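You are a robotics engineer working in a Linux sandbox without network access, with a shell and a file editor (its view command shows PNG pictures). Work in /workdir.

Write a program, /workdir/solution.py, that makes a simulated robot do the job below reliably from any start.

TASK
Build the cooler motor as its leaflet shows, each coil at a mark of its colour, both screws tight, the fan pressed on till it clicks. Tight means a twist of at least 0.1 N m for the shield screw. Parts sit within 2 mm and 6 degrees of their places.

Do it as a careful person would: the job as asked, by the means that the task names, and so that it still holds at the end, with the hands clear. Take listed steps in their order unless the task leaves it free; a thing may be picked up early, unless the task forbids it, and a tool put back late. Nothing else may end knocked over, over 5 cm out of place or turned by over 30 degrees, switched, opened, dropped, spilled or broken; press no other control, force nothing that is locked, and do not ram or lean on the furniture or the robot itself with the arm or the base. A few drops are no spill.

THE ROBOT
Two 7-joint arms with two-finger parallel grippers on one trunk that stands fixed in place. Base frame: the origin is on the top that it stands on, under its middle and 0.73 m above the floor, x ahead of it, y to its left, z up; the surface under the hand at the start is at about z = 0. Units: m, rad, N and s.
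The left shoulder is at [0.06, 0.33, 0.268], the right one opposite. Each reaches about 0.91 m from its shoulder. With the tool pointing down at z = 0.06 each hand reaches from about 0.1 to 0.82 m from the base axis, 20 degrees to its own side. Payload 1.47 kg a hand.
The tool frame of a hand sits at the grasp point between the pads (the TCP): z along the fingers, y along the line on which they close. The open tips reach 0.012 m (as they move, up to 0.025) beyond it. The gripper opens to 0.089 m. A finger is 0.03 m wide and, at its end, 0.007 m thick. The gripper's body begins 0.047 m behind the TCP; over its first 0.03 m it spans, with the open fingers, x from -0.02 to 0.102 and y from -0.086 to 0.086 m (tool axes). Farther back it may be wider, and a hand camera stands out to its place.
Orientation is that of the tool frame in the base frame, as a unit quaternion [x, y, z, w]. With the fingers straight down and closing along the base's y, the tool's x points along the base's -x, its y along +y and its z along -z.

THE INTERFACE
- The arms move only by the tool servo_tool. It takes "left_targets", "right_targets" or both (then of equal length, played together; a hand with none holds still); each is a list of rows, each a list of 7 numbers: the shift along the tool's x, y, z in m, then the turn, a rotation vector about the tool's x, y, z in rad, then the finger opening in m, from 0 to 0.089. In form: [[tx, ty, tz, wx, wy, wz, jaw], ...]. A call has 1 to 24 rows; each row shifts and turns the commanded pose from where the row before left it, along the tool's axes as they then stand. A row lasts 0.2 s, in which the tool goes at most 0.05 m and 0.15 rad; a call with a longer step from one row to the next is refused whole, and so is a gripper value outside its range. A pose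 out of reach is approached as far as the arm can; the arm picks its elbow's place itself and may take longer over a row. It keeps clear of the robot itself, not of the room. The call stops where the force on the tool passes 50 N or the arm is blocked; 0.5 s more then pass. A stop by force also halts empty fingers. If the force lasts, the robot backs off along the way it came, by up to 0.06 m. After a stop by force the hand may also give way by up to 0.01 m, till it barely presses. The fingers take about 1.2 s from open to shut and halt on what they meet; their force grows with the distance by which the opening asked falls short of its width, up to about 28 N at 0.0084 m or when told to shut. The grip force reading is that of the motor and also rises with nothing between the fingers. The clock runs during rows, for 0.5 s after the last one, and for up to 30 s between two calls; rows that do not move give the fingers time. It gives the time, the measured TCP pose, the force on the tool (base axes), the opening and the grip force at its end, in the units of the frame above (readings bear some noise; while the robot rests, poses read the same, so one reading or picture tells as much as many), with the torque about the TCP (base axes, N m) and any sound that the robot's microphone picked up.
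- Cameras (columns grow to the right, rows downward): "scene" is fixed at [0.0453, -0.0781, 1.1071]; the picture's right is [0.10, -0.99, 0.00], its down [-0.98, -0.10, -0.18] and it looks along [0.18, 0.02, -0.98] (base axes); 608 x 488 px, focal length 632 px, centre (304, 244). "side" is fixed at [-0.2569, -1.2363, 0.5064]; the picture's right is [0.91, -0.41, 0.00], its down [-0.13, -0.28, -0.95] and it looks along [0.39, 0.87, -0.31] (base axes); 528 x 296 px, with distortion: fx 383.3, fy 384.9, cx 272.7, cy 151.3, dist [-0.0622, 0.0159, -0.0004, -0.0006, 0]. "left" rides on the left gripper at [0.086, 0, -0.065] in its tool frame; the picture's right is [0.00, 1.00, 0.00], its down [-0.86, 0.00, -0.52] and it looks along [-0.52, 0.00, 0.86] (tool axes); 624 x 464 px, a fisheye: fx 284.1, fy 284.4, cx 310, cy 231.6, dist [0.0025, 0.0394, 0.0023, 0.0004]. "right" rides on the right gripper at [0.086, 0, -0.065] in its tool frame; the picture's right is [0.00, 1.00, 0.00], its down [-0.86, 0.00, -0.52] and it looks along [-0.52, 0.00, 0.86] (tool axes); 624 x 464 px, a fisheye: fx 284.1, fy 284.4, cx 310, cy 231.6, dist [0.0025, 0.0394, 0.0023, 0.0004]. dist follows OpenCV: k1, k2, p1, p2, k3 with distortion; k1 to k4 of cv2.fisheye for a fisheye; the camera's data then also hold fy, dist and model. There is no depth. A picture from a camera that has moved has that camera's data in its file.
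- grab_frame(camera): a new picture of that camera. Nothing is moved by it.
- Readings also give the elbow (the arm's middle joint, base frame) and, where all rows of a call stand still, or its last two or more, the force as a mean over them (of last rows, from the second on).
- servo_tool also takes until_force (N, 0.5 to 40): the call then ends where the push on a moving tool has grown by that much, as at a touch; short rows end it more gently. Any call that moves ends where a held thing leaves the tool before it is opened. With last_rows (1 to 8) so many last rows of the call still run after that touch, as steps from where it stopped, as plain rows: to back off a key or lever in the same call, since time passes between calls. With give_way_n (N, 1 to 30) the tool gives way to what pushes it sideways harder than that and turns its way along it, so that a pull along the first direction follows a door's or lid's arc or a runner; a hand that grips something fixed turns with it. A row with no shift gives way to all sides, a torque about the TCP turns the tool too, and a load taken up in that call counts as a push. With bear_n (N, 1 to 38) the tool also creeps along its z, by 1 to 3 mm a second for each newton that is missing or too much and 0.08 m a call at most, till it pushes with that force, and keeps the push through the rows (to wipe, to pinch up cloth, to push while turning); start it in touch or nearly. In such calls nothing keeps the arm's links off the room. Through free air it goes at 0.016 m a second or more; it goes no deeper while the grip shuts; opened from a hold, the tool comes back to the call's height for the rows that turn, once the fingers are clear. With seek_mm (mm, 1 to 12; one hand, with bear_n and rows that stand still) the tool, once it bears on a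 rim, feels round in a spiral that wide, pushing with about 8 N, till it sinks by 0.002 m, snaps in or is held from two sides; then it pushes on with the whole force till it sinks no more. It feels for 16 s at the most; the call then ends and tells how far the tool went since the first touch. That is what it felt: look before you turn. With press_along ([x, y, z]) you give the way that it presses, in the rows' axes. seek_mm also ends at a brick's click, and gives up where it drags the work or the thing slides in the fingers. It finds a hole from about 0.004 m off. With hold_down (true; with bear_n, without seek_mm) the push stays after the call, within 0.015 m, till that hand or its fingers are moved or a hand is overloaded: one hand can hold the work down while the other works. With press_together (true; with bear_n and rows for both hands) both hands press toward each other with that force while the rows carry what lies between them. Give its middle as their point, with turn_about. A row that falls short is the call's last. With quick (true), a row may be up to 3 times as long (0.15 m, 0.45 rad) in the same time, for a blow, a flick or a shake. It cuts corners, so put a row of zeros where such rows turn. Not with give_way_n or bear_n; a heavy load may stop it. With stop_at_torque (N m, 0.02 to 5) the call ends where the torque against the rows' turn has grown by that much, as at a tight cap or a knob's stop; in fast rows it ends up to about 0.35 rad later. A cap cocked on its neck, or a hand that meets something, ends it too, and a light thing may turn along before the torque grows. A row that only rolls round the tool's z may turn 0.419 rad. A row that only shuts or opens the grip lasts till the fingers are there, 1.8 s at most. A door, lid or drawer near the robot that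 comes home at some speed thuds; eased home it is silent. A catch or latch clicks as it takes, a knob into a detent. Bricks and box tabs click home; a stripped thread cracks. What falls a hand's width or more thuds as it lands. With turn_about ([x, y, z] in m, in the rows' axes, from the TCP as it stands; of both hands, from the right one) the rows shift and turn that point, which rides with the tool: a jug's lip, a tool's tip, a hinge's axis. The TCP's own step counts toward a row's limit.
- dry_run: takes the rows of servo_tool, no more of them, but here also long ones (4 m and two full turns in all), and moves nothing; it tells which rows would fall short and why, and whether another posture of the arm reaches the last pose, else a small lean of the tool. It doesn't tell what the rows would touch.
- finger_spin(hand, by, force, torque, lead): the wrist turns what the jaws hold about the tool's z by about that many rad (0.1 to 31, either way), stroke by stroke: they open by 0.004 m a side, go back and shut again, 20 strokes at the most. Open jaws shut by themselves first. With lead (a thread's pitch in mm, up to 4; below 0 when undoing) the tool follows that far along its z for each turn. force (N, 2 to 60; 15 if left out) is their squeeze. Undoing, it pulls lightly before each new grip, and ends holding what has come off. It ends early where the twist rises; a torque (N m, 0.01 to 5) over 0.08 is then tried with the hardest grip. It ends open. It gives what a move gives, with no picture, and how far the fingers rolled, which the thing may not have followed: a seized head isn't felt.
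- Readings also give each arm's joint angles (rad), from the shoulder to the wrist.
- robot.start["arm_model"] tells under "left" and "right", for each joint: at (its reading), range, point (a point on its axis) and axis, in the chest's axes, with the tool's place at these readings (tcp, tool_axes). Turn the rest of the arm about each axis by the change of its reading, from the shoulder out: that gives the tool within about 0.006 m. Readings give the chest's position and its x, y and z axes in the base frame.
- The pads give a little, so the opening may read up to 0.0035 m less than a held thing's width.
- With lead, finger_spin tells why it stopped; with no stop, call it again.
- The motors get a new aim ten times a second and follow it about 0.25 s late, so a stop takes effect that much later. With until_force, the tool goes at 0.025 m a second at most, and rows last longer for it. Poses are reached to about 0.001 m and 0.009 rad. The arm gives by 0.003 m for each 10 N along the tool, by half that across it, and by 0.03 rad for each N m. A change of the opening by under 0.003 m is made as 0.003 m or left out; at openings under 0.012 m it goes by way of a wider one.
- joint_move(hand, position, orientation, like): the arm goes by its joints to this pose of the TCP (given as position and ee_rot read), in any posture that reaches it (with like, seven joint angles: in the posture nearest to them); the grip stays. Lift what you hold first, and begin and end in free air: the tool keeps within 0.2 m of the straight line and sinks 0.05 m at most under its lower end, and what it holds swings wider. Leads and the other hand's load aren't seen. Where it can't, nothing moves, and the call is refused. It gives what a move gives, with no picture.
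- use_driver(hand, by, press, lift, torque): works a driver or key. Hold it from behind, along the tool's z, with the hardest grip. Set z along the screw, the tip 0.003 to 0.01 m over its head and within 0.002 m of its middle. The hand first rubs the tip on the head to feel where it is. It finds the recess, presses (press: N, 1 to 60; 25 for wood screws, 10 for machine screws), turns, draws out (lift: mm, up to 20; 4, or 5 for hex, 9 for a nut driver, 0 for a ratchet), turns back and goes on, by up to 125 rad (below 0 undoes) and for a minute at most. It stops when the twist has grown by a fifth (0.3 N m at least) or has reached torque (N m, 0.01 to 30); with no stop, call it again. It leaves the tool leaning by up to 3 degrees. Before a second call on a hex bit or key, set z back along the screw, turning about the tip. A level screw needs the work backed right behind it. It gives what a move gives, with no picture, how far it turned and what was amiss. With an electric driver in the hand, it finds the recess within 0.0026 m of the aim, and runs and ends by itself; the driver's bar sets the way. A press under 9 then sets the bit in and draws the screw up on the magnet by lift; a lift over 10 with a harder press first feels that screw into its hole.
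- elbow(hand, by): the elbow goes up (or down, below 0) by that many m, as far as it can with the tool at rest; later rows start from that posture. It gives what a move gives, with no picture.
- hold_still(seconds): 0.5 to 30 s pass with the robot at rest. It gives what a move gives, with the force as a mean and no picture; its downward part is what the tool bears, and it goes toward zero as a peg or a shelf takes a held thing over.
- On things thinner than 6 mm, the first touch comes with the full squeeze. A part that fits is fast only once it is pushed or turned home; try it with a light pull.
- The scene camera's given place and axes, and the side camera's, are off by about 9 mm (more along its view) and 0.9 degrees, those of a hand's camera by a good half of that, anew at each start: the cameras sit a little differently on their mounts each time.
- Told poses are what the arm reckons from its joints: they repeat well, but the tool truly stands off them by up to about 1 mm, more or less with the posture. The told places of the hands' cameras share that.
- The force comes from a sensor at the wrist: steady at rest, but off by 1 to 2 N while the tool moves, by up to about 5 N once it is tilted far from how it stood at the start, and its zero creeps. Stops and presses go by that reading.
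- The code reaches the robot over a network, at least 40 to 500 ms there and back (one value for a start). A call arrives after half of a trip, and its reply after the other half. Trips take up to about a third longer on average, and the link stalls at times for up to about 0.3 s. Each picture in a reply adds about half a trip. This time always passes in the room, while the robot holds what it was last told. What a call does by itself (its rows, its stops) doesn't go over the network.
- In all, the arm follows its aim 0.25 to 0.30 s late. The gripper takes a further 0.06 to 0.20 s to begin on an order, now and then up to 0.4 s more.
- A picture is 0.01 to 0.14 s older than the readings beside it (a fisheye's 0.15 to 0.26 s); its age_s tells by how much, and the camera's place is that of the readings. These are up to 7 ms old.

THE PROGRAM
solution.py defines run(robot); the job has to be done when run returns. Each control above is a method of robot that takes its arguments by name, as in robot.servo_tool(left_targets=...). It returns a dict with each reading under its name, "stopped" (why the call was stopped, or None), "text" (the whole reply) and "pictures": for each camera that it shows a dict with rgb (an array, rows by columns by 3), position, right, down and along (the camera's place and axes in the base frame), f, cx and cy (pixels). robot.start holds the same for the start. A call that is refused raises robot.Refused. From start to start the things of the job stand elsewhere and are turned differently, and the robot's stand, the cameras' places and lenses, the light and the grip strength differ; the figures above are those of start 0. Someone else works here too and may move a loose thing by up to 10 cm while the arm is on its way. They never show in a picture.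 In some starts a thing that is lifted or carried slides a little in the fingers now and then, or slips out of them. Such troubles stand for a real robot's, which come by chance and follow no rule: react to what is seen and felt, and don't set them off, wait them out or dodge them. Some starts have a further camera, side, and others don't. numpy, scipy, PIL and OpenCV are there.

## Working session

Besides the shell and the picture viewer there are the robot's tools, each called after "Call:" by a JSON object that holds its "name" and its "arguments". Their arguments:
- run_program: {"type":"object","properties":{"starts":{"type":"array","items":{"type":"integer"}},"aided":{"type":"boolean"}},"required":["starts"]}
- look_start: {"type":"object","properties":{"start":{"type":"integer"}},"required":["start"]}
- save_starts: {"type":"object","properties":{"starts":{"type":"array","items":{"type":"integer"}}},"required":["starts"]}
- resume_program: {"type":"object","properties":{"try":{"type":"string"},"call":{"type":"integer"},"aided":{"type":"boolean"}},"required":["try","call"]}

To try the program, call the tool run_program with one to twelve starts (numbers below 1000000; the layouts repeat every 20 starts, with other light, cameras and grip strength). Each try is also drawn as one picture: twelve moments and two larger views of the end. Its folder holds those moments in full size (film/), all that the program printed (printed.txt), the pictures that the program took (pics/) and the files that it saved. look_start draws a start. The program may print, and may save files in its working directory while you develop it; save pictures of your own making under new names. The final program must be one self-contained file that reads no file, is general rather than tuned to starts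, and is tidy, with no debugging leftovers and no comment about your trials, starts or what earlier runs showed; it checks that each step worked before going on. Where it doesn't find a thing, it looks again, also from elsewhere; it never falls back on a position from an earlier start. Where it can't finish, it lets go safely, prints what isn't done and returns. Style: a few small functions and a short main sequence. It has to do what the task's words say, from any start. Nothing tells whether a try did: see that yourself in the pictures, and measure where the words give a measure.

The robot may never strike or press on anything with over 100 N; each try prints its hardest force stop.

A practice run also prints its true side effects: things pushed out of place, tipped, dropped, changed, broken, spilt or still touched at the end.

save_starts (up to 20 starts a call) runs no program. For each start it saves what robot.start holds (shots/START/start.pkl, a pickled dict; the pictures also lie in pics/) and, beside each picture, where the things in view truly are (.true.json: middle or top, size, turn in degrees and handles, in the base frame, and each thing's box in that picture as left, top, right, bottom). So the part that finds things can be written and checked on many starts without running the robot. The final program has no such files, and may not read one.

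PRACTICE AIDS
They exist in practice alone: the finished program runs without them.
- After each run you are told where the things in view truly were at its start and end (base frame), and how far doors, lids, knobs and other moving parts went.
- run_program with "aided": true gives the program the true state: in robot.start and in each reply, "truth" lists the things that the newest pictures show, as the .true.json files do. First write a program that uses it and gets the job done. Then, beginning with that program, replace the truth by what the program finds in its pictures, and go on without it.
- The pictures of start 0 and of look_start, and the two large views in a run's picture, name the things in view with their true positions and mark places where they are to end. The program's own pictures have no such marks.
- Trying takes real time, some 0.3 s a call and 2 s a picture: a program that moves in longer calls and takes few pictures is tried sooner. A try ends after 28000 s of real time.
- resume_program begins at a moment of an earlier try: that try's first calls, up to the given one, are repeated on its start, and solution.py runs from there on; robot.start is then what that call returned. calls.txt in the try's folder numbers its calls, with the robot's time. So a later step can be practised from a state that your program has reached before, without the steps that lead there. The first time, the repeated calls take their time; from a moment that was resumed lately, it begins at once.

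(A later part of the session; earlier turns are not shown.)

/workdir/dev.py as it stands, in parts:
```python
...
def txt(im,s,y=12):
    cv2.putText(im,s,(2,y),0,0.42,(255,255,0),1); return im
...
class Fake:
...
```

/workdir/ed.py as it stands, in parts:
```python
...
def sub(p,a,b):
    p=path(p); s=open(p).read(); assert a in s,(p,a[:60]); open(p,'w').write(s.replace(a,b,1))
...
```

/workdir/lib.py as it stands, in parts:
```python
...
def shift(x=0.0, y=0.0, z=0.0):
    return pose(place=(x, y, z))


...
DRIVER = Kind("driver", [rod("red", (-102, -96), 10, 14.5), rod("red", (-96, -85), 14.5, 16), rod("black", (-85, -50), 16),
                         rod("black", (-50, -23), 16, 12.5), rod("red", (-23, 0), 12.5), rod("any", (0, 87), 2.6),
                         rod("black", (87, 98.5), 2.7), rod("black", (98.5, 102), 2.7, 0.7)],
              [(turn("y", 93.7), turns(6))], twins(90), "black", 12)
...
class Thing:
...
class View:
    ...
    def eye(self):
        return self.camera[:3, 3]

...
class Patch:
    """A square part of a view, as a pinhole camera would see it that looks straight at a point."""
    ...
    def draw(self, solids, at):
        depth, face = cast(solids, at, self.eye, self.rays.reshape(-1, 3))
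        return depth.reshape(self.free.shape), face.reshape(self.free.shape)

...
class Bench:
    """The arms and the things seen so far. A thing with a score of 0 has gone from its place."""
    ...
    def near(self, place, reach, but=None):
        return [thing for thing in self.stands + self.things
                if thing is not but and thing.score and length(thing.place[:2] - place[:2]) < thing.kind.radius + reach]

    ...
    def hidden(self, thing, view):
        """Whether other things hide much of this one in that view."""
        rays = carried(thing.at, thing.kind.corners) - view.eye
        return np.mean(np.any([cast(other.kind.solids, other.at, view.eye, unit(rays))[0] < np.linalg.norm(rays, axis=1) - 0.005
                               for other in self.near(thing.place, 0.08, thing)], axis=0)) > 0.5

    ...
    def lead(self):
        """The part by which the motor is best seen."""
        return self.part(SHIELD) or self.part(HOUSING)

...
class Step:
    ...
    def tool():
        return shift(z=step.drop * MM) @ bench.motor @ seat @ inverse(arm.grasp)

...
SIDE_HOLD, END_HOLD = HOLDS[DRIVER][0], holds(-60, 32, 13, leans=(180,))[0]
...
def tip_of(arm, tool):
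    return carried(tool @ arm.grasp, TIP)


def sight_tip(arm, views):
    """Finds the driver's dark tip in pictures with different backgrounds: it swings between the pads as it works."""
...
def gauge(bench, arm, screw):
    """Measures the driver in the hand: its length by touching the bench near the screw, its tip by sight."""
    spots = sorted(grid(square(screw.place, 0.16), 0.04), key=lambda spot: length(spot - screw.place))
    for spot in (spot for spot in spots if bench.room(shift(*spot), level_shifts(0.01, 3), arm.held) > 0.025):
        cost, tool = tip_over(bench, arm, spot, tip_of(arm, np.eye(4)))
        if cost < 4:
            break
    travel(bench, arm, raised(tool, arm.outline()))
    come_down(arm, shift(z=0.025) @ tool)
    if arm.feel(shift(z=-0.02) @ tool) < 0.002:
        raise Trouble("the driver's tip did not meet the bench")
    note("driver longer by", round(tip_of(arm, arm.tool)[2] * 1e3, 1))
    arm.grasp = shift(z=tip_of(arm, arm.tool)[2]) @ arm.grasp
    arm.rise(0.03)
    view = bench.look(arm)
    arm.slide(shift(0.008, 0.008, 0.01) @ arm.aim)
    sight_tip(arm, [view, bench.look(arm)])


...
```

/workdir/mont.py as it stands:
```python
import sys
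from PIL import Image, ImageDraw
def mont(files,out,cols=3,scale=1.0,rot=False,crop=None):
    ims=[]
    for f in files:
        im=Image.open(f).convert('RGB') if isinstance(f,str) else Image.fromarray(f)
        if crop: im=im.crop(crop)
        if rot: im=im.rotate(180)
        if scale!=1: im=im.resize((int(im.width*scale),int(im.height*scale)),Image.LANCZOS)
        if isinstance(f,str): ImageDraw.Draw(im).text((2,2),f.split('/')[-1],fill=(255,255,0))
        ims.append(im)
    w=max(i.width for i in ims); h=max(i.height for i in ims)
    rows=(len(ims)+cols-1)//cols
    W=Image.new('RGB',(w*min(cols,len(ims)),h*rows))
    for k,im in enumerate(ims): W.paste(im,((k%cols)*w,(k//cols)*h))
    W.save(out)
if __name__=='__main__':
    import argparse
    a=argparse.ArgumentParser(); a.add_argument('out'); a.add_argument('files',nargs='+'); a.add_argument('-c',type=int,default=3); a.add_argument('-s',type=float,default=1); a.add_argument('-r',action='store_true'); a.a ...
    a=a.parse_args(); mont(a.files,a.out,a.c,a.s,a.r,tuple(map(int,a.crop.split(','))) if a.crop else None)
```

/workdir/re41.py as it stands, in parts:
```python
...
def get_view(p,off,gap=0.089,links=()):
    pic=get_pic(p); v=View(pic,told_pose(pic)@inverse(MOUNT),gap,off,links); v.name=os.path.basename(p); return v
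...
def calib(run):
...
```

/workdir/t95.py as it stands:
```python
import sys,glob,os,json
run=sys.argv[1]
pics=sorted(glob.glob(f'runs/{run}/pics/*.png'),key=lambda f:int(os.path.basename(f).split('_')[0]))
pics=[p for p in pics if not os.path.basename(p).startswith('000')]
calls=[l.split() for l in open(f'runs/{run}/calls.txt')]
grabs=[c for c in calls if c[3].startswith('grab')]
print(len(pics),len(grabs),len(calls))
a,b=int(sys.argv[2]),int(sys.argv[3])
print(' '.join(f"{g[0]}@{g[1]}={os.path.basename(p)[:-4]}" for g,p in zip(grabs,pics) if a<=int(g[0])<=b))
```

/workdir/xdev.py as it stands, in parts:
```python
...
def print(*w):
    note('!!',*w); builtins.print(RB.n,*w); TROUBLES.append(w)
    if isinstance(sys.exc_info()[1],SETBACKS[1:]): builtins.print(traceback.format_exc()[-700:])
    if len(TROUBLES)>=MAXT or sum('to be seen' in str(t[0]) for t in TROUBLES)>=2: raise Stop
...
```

View /workdir/v/a.jpg

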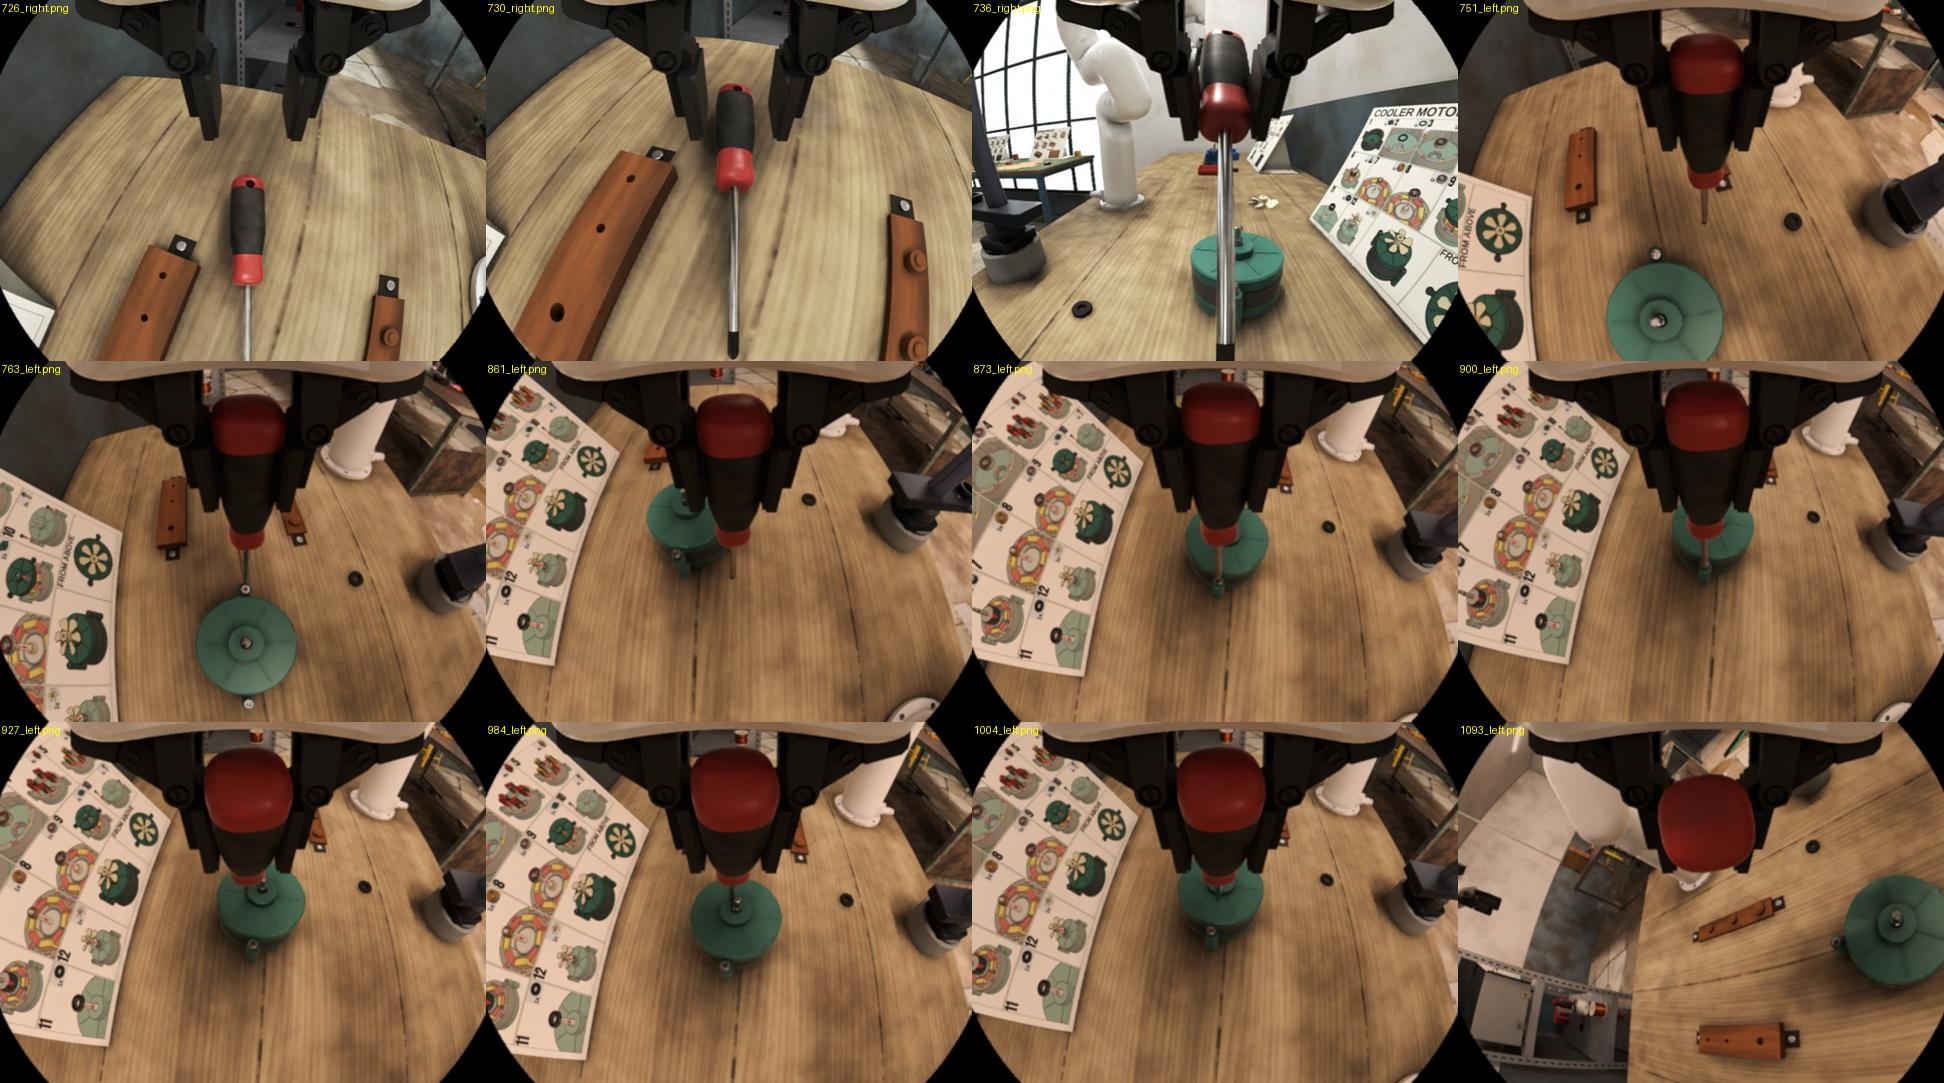

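```bash
cd /workdir
for r in 87 98 83 86 85 97; do echo == $r; grep -h " tip \|stroke\|trying\|longer\|touched" runs/039_start$r/log.txt | sed -n '/longer/,$p' | tr -s ' ' | sed -e 's/ driver longer by/ L/' -e 's/stroke/s/' -e 's/; trying again//' -e 's/\[\[.*//' -e 's/None//' -e 's/touched.*//' -e 's/^ *[0-9]* //' | cut -c1-48 | tr '\n' '|' | cut -c1-1500; echo; done
```

```text
== 87
L 3.0|tip [ -1.5 4. 176.3] ||s 58.0 [-0.6 2.4 56.1] |s 56.9 [ 0.1 2.4 55. ] |s 55.7 [ 0.1 1.9 53.9] |s 54.0 [ 1.4 2.9 52.8] |s 52.8 [ 0.2 3.4 52. ] |s 51.9 [ 0.2 2.9 51.2] |s 51.0 [ 0.2 3.1 50.5] |s 51.2 [ 0.3 3.1 49.6] |s 50.5 [ 3.1 -0. 49.3] stopped in row 15 (left h|!! the screw is not tight yet|L -1.7|tip [ -4.5 2.5 174.6] ||s 51.9 [ 0.5 0.4 50.8] stopped in row 17 (left h|L 0.1|tip [ -4. 2. 174.7] ||s 57.7 [-0.1 2.4 56. ] |s 56.1 [-0.3 2.3 55.3] |s 56.4 [-0.3 2.7 54.6] |s 55.5 [-0.5 2.5 53.9] |s 55.0 [-0.3 2.8 53.5] |s 53.5 [ 0.1 2.6 52.6] |s 52.6 [-0.4 2.5 52. ] |s 51.8 [-0.7 2.5 51. ] |s 51.0 [-0.8 2.5 50.5] stopped in row 13 (left h|

== 98
L 3.5|tip [ -2. 2.5 177.3] ||s 56.9 [-1. 1.3 55.9] |s 56.4 [ 1.2 1.3 54.8] |s 55.8 [ 1. 2.5 53.7] |s 53.8 [ 0.1 2.7 52.7] |s 54.0 [-1. 2.9 52.1] |s 52.9 [-0.6 2.5 51.1] |s 52.0 [-0.3 2.4 50. ] |s 51.8 [-0.6 3.4 49.1] |!! the screw is not tight yet|L -2.1|tip [ -6. 3.5 175.2] ||s 52.2 [ 0.9 -1.3 50.5] stopped in row 17 (left |L -0.5|tip [ -9.5 1.5 174.7] ||s 57.9 [-0.5 1.8 56.1] |s 56.8 [ 0.9 -0.6 56.2] |s 56.8 [ 1.2 1.2 54.5] |s 54.5 [ 1.9 1.1 53.6] |s 54.6 [ 1.1 1.9 52.7] |s 53.2 [ 1.1 1.5 51.9] |s 52.5 [ 1.8 1.2 51.1] |s 51.0 [ 1.5 1.8 50.3] |s 50.4 [ 0.2 -1.7 49.3] stopped in row 13 (left |!! the screw is not tight yet|L -1.7|tip [-15.5 1.5 173. ] ||s 51.8 [ 1.4 0. 50.8] stopped in row 3 (left han|

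== 83
L 3.2|tip [ -1.5 2.5 176.6] ||s 58.0 [ 0.2 1.8 55.7] |s 55.7 [ 1.1 3.5 54.8] |s 53.0 [-0.4 4.2 51.9] |s 52.3 [-0.3 4. 51.5] |s 52.8 [-0. 4.3 50.3] |s 50.6 [-0.5 4.8 47.9] |!! the screw is not tight yet|L -4.8|tip [ -4. 2.5 171.8] ||s 52.5 [-0.6 2.3 51.7] |s 52.7 [ 0.3 4.2 50.4] |s 51.7 [ 1.1 0.6 50.4] stopped in row 14 (left h|L -0.6|tip [ -6.5 2.5 171.2] ||s 58.1 [-2. 2.9 56. ] |!! the driver has slid in the hand or off the sc|L -0.4|tip [ -9.5 1. 170.8] ||s 56.9 [ 0.2 2.5 54.9] |s 56.2 [ 0.1 3.2 54.2] |s 55.4 [ 0.7 2.1 54.6] |s 54.4 [-0.1 3.7 51.4] |s 53.1 [ 0.7 3.3 50.3] |s 51.9 [ 0.4 3.4 49.3] |s 49.8 [ 0.8 3.4 48.3] |!! the screw is not tight yet|L -8.9|tip [ -1. 1.5 161.9] ||s 51.8 [-0.8 1.4 50.9] |s 51.4 [ 2.6 -1.2 50.2] stopped in row 15 (left |

== 86
L 6.1|tip [ -1. -3.5 179.9] ||s 58.7 [ 1.4 -2.5 56.5] |s 57.8 [ 1.4 -3.1 55.7] |s 55.6 [ 1.8 -3.1 54.8] |s 54.9 [ 1.8 -3.5 53.9] |s 55.5 [ 1.7 -3.6 53.5] |s 54.3 [ 1.8 -3.5 52.4] |s 52.8 [ 2.1 -3.5 52. ] |s 53.2 [ 1.9 -2.4 51.3] |s 52.3 [ 2.1 -0.7 50.6] stopped in row 17 (right|L -0.3|tip [ -1.5 -0.5 179.6] ||s 58.4 [ 0.8 -2.9 56.1] |s 56.9 [ 0.2 -3.3 55.4] |s 55.8 [ 0.7 -3.1 54.5] |s 56.0 [ 0.6 -2.9 53.7] |s 53.8 [ 0.5 -2.8 53.1] |s 54.2 [ 1. -2.7 52.4] |s 53.1 [ 0.6 -3.1 51.5] |s 51.7 [ 1.2 -2.6 50.7] |s 51.1 [-0.2 -2.3 50.9] stopped in row 9 (right |

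== 85
L 4.4|tip [ -1.5 4.5 178.2] ||s 56.8 [-0.1 2.1 56.3] |s 56.8 [-0.5 2.9 55.5] |s 56.4 [ 0.6 3. 54.7] |s 55.4 [ 0.4 3.1 54.1] |s 55.0 [ 0.5 3.3 53.1] |s 52.9 [ 0.4 3.5 52.5] |s 52.3 [ 0.3 3.2 51.6] |s 51.8 [ 0.6 3.2 50.9] |s 52.0 [ 3. -0.1 50.8] stopped in row 12 (left h|L 0.1|tip [ -5. 3.5 178.3] ||s 57.7 [ 1. 1.8 55.9] |s 57.2 [ 0.4 2.5 55.3] |s 56.4 [ 0.6 2.6 55. ] |s 56.3 [ 1.3 2.4 54.2] |s 54.9 [ 2.8 1.7 53.4] |s 54.3 [ 2.4 1.9 52.6] |s 53.4 [ 2.4 1.9 51.6] |s 51.5 [ 2.6 2.2 50.7] |s 50.5 [ 2.4 2.5 49.9] stopped in row 15 (left h|!! the slinger slipped out|

== 97
L 2.7|tip [ -0.5 1.5 176. ] ||s 57.7 [-2.1 0.5 55.9] |s 57.0 [-1.2 0.4 55.1] |s 55.7 [-0.7 0.3 53.9] |s 54.4 [-0.4 0.6 53.1] |s 54.8 [-1.6 0.8 52.2] |s 53.0 [-1. 0.6 51.3] |s 52.6 [-1.2 0.7 50.5] |s 51.6 [-1.3 1.1 49.5] |s 50.1 [ 1. 0.5 49.6] stopped in row 10 (left ha|L -1.6|tip [ -3. 1. 174.4] ||s 58.0 [-1.6 0.9 56.4] |s 57.6 [-2.3 1. 55.7] |s 57.3 [-2.2 0.7 54.7] |s 56.0 [-2.4 0.7 54.2] |s 54.7 [-1.9 0.6 53.3] |s 53.4 [-1.6 0.7 52.4] |s 53.3 [-1.7 0.4 51.7] |s 52.5 [-1.7 0.6 51. ] |s 51.0 [-1.5 0.3 50.4] stopped in row 16 (left h|
```

```bash
cd /workdir && cat > t100.py <<'E'
from re41 import *
import lib
run='041_start107'; O=calib(run); P=f'/workdir/runs/{run}/pics/'
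B=Bench(Fake(107)); A=B.arms[0]; A.offset=O['left']; A.gap=0.031; A.held=Thing(DRIVER,np.eye(4),1)
ims=[]; A.grasp=inverse(END_HOLD.tool)
for a,b,c in ((751,753,763),(861,863,873),(888,890,900),(915,917,927)):
    vs=[get_view(P+f'{n}_left',O['left'],.031) for n in (a,b,c)]
    L=vs[0].tool[2,3]-0.03; print('length',round(L*1e3,1),'tool',vs[2].tool[:3,3])
    A.grasp=shift(z=L-tip_of(A,np.eye(4))[2])@A.grasp
    sight_tip(A,vs[:2])
    for v in vs:
        p=Patch(v,tip_of(A,v.tool),0.035,330); im=np.clip(255*(np.maximum(p.rgb,0)/200)**(1/1.5),0,255).astype(np.uint8)
        f=DRIVER.regions[p.draw(DRIVER.solids,v.tool@A.grasp)[1]]; e=(f!=np.roll(f,1,0))|(f!=np.roll(f,1,1)); im[e]=im[e]*.5+np.array([0,127,0])
        ims.append(txt(np.ascontiguousarray(im),v.name))
mont(ims,'v/a.jpg',6)
E
python t100.py 2>&1 | tail -12 | cut -c1-160
```

```text
    housing teal 6 [(0.356, 0.006, 0.6)]
left [ 0.0004  0.0018  0.0036  0.0031  0.0073 -0.0082 -0.0015  0.0044  0.0532] 0.29
right [ 0.0034 -0.0037  0.0037  0.0019  0.0086 -0.0021  0.0001 -0.0004 -0.0093] 0.18
length 176.9 tool [ 0.3395 -0.052   0.2402]
    tip [ -3.    0.  176.9] [[-3.2, -0.5], [-3.3, -0.4]]
length 176.4 tool [0.3557 0.085  0.2401]
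    tip [-10.5   0.  176.4] [[-10.9, -1.3], [-10.8, -0.9]]
length 169.1 tool [0.3543 0.103  0.2334]
    tip [-26.   -0.5 169.1] [[-27.5, -1.9], [-27.4, -1.1]]
length 159.5 tool [0.3625 0.0768 0.2234]
    tip [ -1.5 -10.  159.5] [[-1.6, -9.1], [-1.0, -6.9]]
```

View /workdir/v/a.jpg

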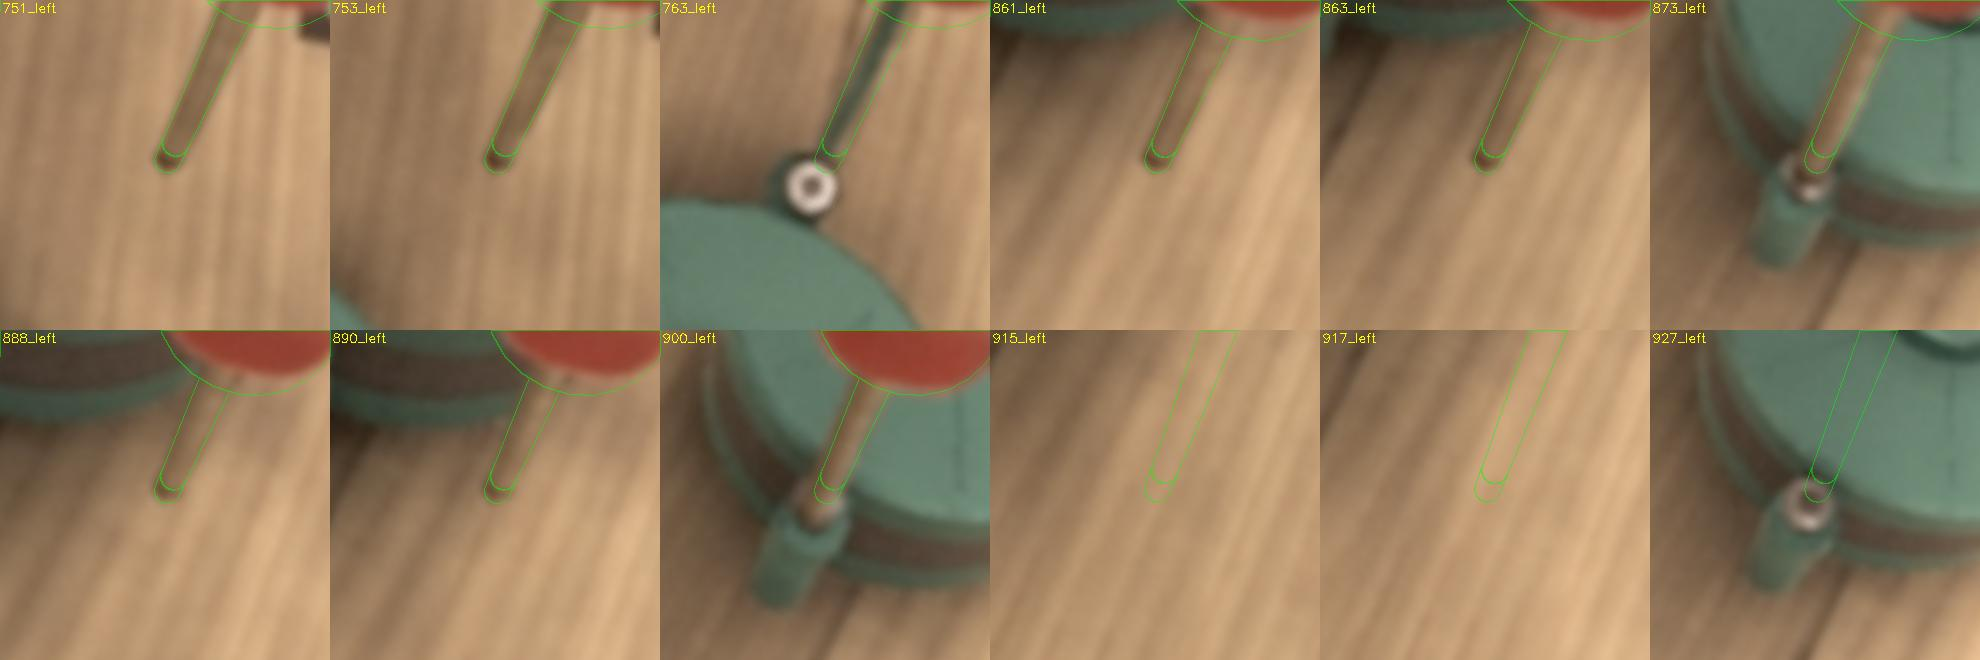

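```bash
cd /workdir && sed -n 575,625p runs/041_start107/calls.txt | awk '{printf "%s:%s:%s ", $1,$2,substr($4,1,1)} END{print ""}' | cut -c1-900; python t95.py 041_start107 560 612 | tail -1; N=$(wc -l < runs/041_start108/calls.txt); python t95.py 041_start108 $((N-110)) $N | tail -1; for s in 100 101 108 110 111 113 116 118 119; do echo -n "$s: "; sed -e 's/; trying again//' runs/041_start$s/printed.txt | tr '\n' '|' | cut -c1-700; echo; done
```

```text
575:1244.9:s 576:1247.0:s 577:1249.5:s 578:1251.3:s 579:1255.6:s 580:1256.5:s 581:1257.5:s 582:1259.0:s 583:1260.5:s 584:1261.7:s 585:1265.2:s 586:1268.3:s 587:1269.6:s 588:1270.5:s 589:1275.5:s 590:1278.3:j 591:1280.6:j 592:1280.7:g 593:1282.0:s 594:1286.2:s 595:1286.3:g 596:1288.2:s 597:1291.3:s 598:1292.8:s 599:1294.9:s 600:1296.8:s 601:1303.2:j 602:1306.4:j 603:1306.5:g 604:1308.1:s 605:1310.1:s 606:1311.2:s 607:1315.9:j 608:1316.1:g 609:1317.4:s 610:1320.3:s 611:1321.5:s 612:1325.4:j 613:1325.5:g 614:1326.8:s 615:1329.9:s 616:1331.2:s 617:1335.6:j 618:1335.7:g 619:1337.1:s 620:1341.2:s 621:1341.4:g 622:1343.3:s 623:1346.4:s 624:1347.8:s 625:1349.7:s 
565@1230.7=620_right 568@1234.6=623_right 573@1241.3=628_right 592@1280.7=647_right 595@1286.3=650_right 603@1306.5=659_right 608@1316.1=664_right
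898@2023.5=963_left 900@2025.5=965_left 904@2034.6=969_right 906@2036.5=971_right 910@2046.9=975_right 913@2053.1=978_right 921@2069.6=986_right 923@2071.5=988_right 925@2078.7=990_right 927@2085.9=992_right 931@2093.9=996_right 934@2100.4=999_right 941@2118.0=1006_right 944@2124.6=1009_right 950@2134.8=1016_right 953@2139.6=1019_right 968@2170.5=1034_left 971@2176.7=1037_left 977@2187.4=1043_left 980@2191.8=1046_left
100: the red coil is not where it was|the screw is not tight yet|the screw is not tight yet|The motor is built.|

101: The motor is built.|

108: the driver has slid in the hand or off the screw|the fingers did not close on the slinger as they should|the fingers did not close on the slinger as they should|the fingers did not close on the slinger as they should|The motor is built.|

110: the yellow coil is not where it was|the screw is not tight yet|the driver has slid in the hand or off the screw|the screw is not tight yet|The motor is built.|

111: The motor is built.|

113: the bearing has to be taken another way|the red coil is not where it was|the driver slipped out|the driver has slid in the hand or off the screw|the driver has slid in the hand or off the screw|the screw is not tight yet|The motor is built.|

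116: the yellow coil is not where it was|the driver slipped out|the driver slipped out|the driver has slid in the hand or off the screw|the screw is not tight yet|The motor is built.|

118: the red coil slipped out|the red coil is not where it was|the red coil slipped out|the red coil slipped out|The motor is built.|

119: the red coil is not where it was|the screw slipped out|the screw is not tight yet|the screw is not tight yet|The motor is built.|
```

```bash
cd /workdir && P=runs/041_start107/pics; Q=runs/041_start108/pics; python mont.py v/a.jpg $P/650_right.png $P/659_right.png $P/664_right.png $P/674_right.png $Q/978_right.png $Q/999_right.png $Q/1009_right.png $Q/1019_right.png -c 4 -s 0.75 -r;  sed -n 840,955p runs/041_start108/calls.txt | awk '{printf "%s:%s ", $1,substr($4,1,1)} END{print ""}' | cut -c1-900; python t95.py 041_start108 840 898 | tail -1
```

```text
840:s 841:s 842:s 843:s 844:s 845:s 846:s 847:s 848:s 849:s 850:s 851:s 852:s 853:s 854:s 855:s 856:s 857:s 858:s 859:s 860:s 861:s 862:s 863:s 864:s 865:s 866:s 867:j 868:g 869:s 870:s 871:j 872:s 873:s 874:s 875:s 876:s 877:j 878:j 879:g 880:s 881:s 882:s 883:s 884:s 885:s 886:j 887:g 888:s 889:s 890:g 891:s 892:s 893:s 894:s 895:s 896:s 897:j 898:g 899:j 900:g 901:s 902:j 903:j 904:g 905:j 906:g 907:s 908:s 909:j 910:g 911:s 912:s 913:g 914:s 915:s 916:s 917:s 918:s 919:s 920:j 921:g 922:j 923:g 924:j 925:g 926:j 927:g 928:s 929:s 930:j 931:g 932:s 933:s 934:g 935:s 936:s 937:s 938:s 939:s 940:j 941:g 942:s 943:s 944:g 945:s 946:s 947:s 948:s 949:j 950:g 951:s 952:s 953:g 954:s 955:s 
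868@1964.2=932_right 879@1986.3=943_left 887@2003.4=951_left 890@2009.4=954_left 898@2023.5=963_left
```

View /workdir/v/a.jpg

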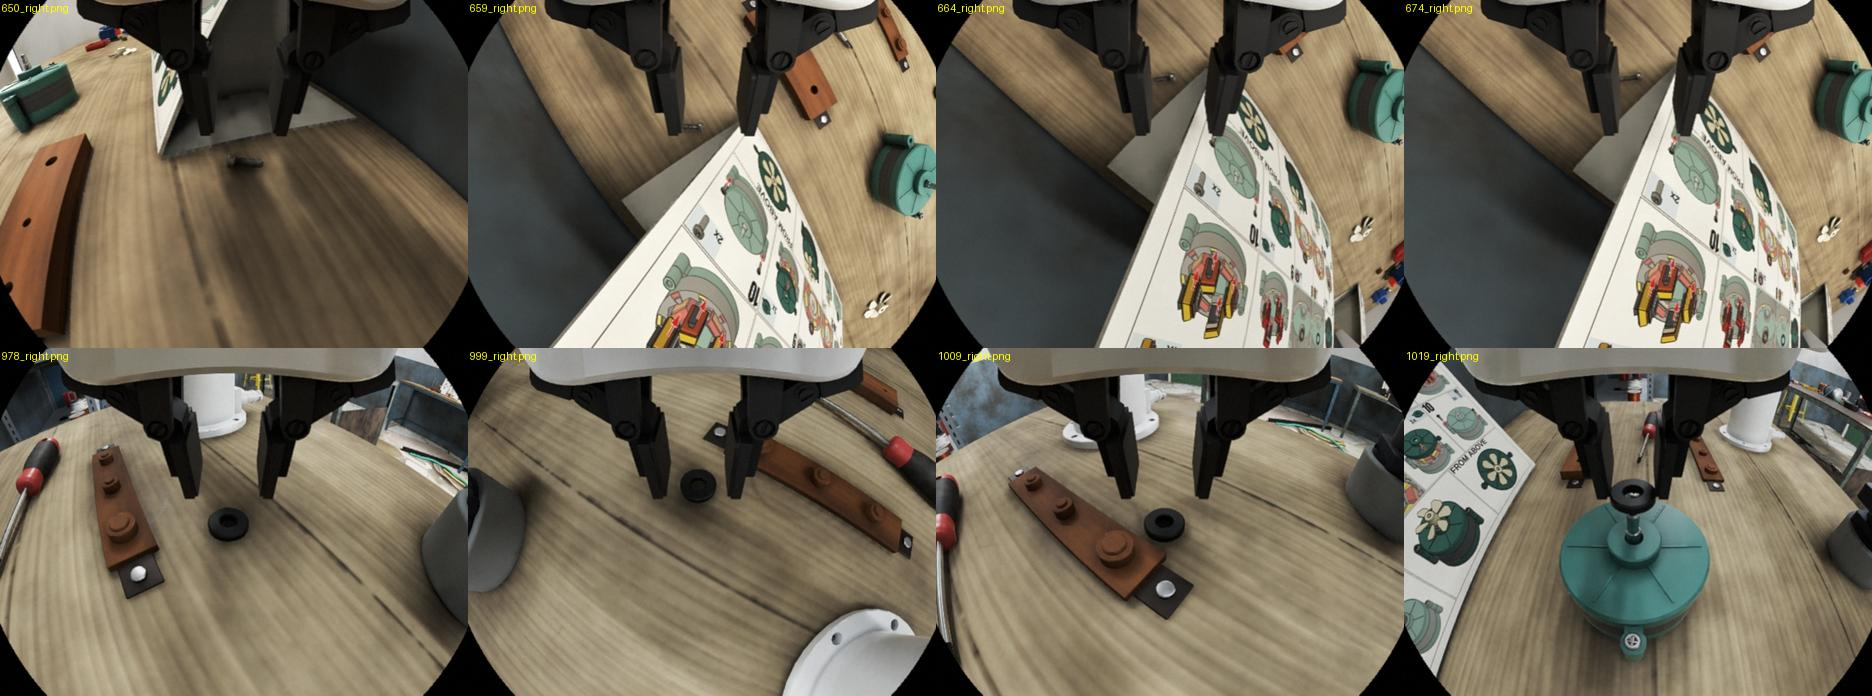

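```bash
cd /workdir && for r in runs/039_start*; do grep -h -A7 "move slinger" $r/log.txt | grep "move\|gap\|!!\|confirm" | tr -s ' ' | sed -e 's/^ *[0-9]* //' -e 's/confirm slinger/c/' -e 's/ -\?0\. *-\?0\. .*\]/]/' | tr '\n' '|' | cut -c1-260; echo; done; Q=runs/041_start108/pics; python mont.py v/a.jpg $Q/951_left.png $Q/954_left.png $Q/963_left.png $Q/975_right.png $Q/996_right.png $Q/1006_right.png -c 3 -s 0.8 -r; cat xdev.py | cut -c1-210 | head -90
```

```text
move slinger 1.7 ('right', 0.0)|c 0.69 [ 1.2 -2.2]|c 0.62 [-0. 0.7]|gap 26.0 26.000000000000004|

move slinger 1.9 ('left', 0.0)|c 0.59 [-1.3 -0.9]|c 0.65 [ 0.1]|gap 25.6 26.000000000000004|

move slinger 1.6 ('right', 0.0)|c 0.67 [-1.4 -0.1]|c 0.58 [ 0. -0.1]|gap 25.9 26.000000000000004|

move slinger inf None|move slinger 5.9 ('right', 4.1)|move slinger 1.6 ('right', 0.0)|move slinger 5.9 ('right', 4.1)|c 0.67 [ 0.3]|c 0.67 [-0.5 -0.8]|gap 25.5 26.000000000000004|. joint_move r ['heard: thud', 'stopped (right hand): the held thing left the too

move slinger 3.6 ('right', np.float64(1.2))|c 0.63 [ 0.3]|c 0.69 [-0.]|gap 25.5 26.000000000000004|

move slinger 1.7 ('left', 0.0)|c 0.57 [-2.7 -1.1]|c 0.61 [-0.1]|gap 25.6 26.000000000000004|

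move slinger 1.7 ('left', 0.0)|c 0.75 [-1.3 -1.]|c 0.71 [ 0.1]|gap 26.1 26.000000000000004|

move slinger inf None|move slinger 7.1 ('right', 4.1)|move slinger 1.6 ('right', 0.0)|move slinger 7.1 ('right', 4.1)|c 0.79 [-0.3 -0.7]|c 0.78 [-1. 0.4]|gap 25.3 26.000000000000004|move slinger 1.6 ('right', 0.0)|c 0.78 [ 0.4 -0.9]|c 0.74 [-0.1 0.1]|gap 26.0 

move slinger 5.3 ('right', np.float64(1.9))|c 0.67 [-1.5 0.6]|c 0.66 [-0.1 -0.2]|gap 25.6 26.000000000000004|

move slinger 1.7 ('right', 0.0)|c 0.71 [ 0.3 -0.1]|c 0.65 [ 0.1 -0.1]|gap 25.6 26.000000000000004|

move slinger 1.6 ('right', 0.0)|c 0.56 [-2. -0.4]|c 0.55 [ 0.7 0.3]|gap 25.6 26.000000000000004|

move slinger 4.2 ('right', np.float64(1.9))|c 0.75 [ 1.9 -0.5]|c 0.71 [-0.1 -0.3]|gap 25.5 26.000000000000004|



# ---- development harness
import sys, pickle, time, os, copy, traceback, builtins
np.set_printoptions(precision=4,suppress=True,linewidth=200)
LOG=open('log.txt','w'); SN=[]; RB=None
def note(*w): builtins.print(f'{RB.n:4d}',*w,file=LOG,flush=True)
class Stop(Exception): pass
TROUBLES=[]; MAXT=14
def print(*w):
    note('!!',*w); builtins.print(RB.n,*w); TROUBLES.append(w)
    if isinstance(sys.exc_info()[1],SETBACKS[1:]): builtins.print(traceback.format_exc()[-700:])
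    if len(TROUBLES)>=MAXT or sum('to be seen' in str(t[0]) for t in TROUBLES)>=2: raise Stop
class Proxy:
    def __init__(s,robot): s.r=robot; s.start=robot.start; s.Refused=robot.Refused; s.n=0; s.truth=robot.start.get('truth'); s.t=0
    def __getattr__(s,name):
        f=getattr(s.r,name)
        def g(**k):
            s.n+=1
            try: r=f(**k)
            except s.Refused as e: s.n-=1; note('REFUSED',name,k.get('hand'),np.round(k.get('position',0),3),np.round(k.get('orientation',0),2),np.round(k.get('like',0),2),str(e)[:150]); raise
            s.truth=r.get('truth',s.truth); s.t=r.get('t',s.t)
            x=[l[:150] for l in r['text'].split('\n') if l and not l.startswith(('t:','left_','right_','chest','truth','picture','stops so far','head pan')) and 'joints allow' not in l]
            if x and name!='grab_frame':
                h='left' if 'left_targets' in k or k.get('hand')=='left' else 'right'
                note('   .',name,h[0],x,np.round(r[h+'_ft_force'],1))
            return r
        return g
def snap(view,kind,at,tag,n=160):
    p=Patch(view,at[:3,3],1.25*kind.radius+0.006,n); im=np.clip(255*(np.maximum(p.rgb,0)/255)**(1/1.4),0,255).astype(np.uint8)
    f=kind.regions[p.draw(kind.solids,at)[1]]; e=(f!=np.roll(f,1,0))|(f!=np.roll(f,1,1)); im[e]=(im[e]*0.55+np.array([0,255,0])*0.45)
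    im[~p.free]=im[~p.free]*0.75+np.array([0,0,50]); im=np.ascontiguousarray(im[::-1,::-1]); cv2.putText(im,f'{RB.n} {tag}',(2,11),0,0.4,(255,255,0),1); SN.append(im)
KN={'washer':WASHER,'bearing':BEARING,'red pole':RED_COIL,'yellow pole':YELLOW_COIL,'rotor spacer':SPACER,'cage rotor':ROTOR,'motor shield':SHIELD,'shield screw':SCREW,'slinger':SLINGER,'fan':FAN,'screwdriver':
def tru(thing):
    c=[t for t in RB.truth or [] if next((k for n,k in KN.items() if n in t['name']),None) is thing.kind]
    if c:
        t=min(c,key=lambda t:length(thing.place-t['centre'])); note('      true-est',((t['centre']-thing.place)*1e3).round(1),'yaw',t['yaw'],round(heading(thing.at[:3,0])),'tilt',t['tilt'])
VIEWS=[]
def keep(view,tag,things=()):
    pic=dict(view.picture); pic['rgb']=cv2.imencode('.jpg',pic['rgb'],[1,97,cv2.IMWRITE_JPEG_SAMPLING_FACTOR,cv2.IMWRITE_JPEG_SAMPLING_FACTOR_444])[1]; VIEWS.append((RB.n,tag,pic,view.tool,view.offset.copy(),np
def wrap():
    global track_held
    c,t,h,l=Bench.confirm,Bench.track,track_held,Bench.look
    def confirm(s,thing,views):
        try: c(s,thing,views)
        finally: snap(views[-1],thing.kind,thing.at,'conf'); tru(thing)
    def track(s,thing,views,fr):
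        at=t(s,thing,views,fr); snap(views[-1],thing.kind,thing.at if at is None else at,'trk' if at is not None else 'LOST'); tru(thing); return at
    def held(arm,view,*a,**k):
        h(arm,view,*a,**k); snap(View(view.picture,view.tool,arm.gap,arm.offset),arm.held.kind,arm.held.at,'held'); tru(arm.held)
    def look(s,arm):
        v=l(s,arm)
        if KEEP: keep(v,arm.side,s.things)
        return v
    Bench.confirm,Bench.track,track_held,Bench.look=confirm,track,held,look
def save_state(B,jobs_done):
    st=dict(n=RB.n,done=jobs_done,home=B.home,things=[(t.kind.name,t.at,t.score,t.fitted,t.tried) for t in B.things],area=B.area,marks={k.name:v for k,v in B.marks.items()},
      arms=[{k:v for k,v in a.__dict__.items() if k not in('robot','held')} for a in B.arms],held=[a.held and B.things.index(a.held) for a in B.arms])
    STATES.append(copy.deepcopy(st))
def load_state(B,st):
    K={k.name:k for k in KINDS+(LEAFLET,)}; B.things=[Thing(K[n],*r) for n,*r in st['things']]; B.area=st["area"]; B.wall=next(t.place[0] for t in B.things if t.kind is LEAFLET)+0.1; B.marks={K[n]:v for n,v in 
    for t in B.things: t.at=pose(Rotation.from_matrix(t.at[:3,:3]).as_matrix(),t.at[:3,3])
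    for a,d,h in zip(B.arms,st['arms'],st['held']): a.__dict__.update(d); a.held=None if h is None else B.things[h]
    RB.n=st['n']; B.home=st.get('home')
STATES=[]; RESUME=None; STOP=99; KEEP=True
real_run=run
def run(robot):
    global RB,persist,Bench
    RB=Proxy(robot); wrap(); p=persist; t0=time.time(); count=[0]; st=None
    if RESUME:
        d,k=RESUME; st=next(s for s in pickle.load(open(f'/workdir/runs/{d}/states.pkl','rb')) if s['done']==k)
        RB.start=pickle.load(open(f"/workdir/shots/{int(d.split('start')[1])%40}/start.pkl",'rb'))
    def top(action,bench,*a,**k):
        if action in (survey,fit,screw_down):
            i=count[0]; count[0]+=1
            if st and i<st['done']: return
            if st and i==st['done']: load_state(bench,st)
            save_state(bench,i); note('===== job',i,'t',RB.t,'real',round(time.time()-t0),'cpu',round(time.process_time()))
            if i>=STOP: raise Stop
        r=p(action,bench,*a,**k)
        if action is survey:
            for t in bench.things: note(t.kind.name,t.place,round(heading(t.at[:3,0])),round(t.at[2,2],2),round(t.score,2))
            note(bench.marks.values())
        return r
    persist=top
    try: real_run(RB)
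    except Stop: pass
    except Exception: builtins.print(traceback.format_exc()[-1500:])
    finally:
        pickle.dump(STATES,open('states.pkl','wb'))
```

View /workdir/v/a.jpg

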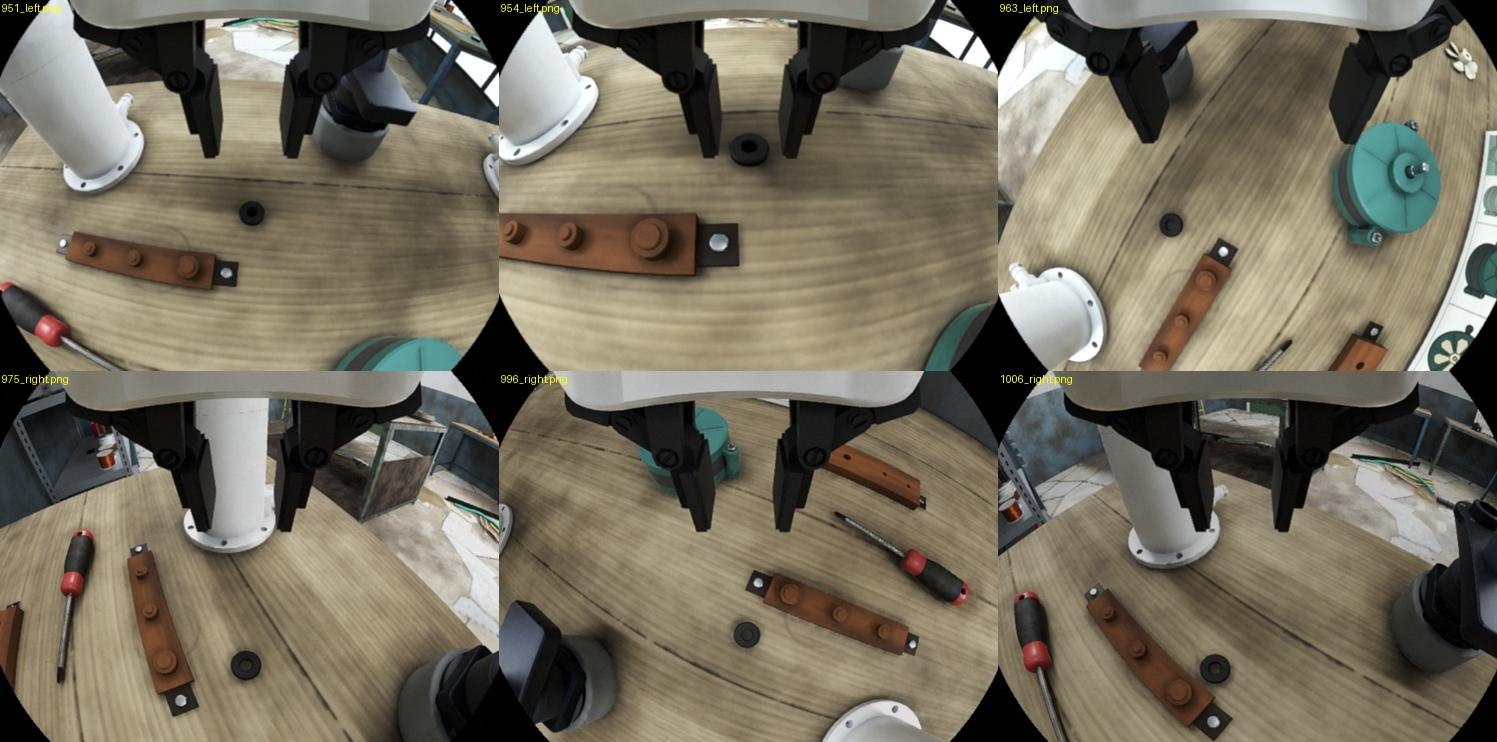

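```bash
cd /workdir && cp -r src src_v1 && cat ed.py && python - <<'E'
from ed import sub, between
sub('e_bench','''        hiding = self.near(lead.place, reach, lead)
''','''        held = [arm.held for arm in self.arms]  # each view has that masked where it then was
        hiding = [thing for thing in self.near(lead.place, reach, lead) if thing not in held]
''') if False else None
E
sed -n 1,60p src/a_geometry.py | grep -n "import\|^def " | head -30
```

```text
def path(p): return 'src/'+p.removeprefix('src/').removesuffix('.py')+'.py'
def sub(p,a,b):
    p=path(p); s=open(p).read(); assert a in s,(p,a[:60]); open(p,'w').write(s.replace(a,b,1))
def between(p,a,b,new):
    p=path(p); s=open(p).read(); i=s.index(a); j=s.index(b,i+1) if b else len(s); open(p,'w').write(s[:i]+new+s[j:])
7:import re
8:from contextlib import suppress
9:from dataclasses import dataclass
10:from functools import lru_cache
11:from itertools import islice, product
13:import cv2
14:import numpy as np
15:from numpy.linalg import inv as inverse
16:from scipy.optimize import least_squares
17:from scipy.spatial import ConvexHull
18:from scipy.spatial.transform import Rotation
25:def pose(axes=np.eye(3), place=(0, 0, 0)):
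31:def shift(x=0.0, y=0.0, z=0.0):
35:def turn(axis, degrees):
39:def carried(at, points):
43:def nudged(at, step):
48:def step_between(start, end):
52:def length(vector):
56:def unit(vector):
60:def heading(vector):
```

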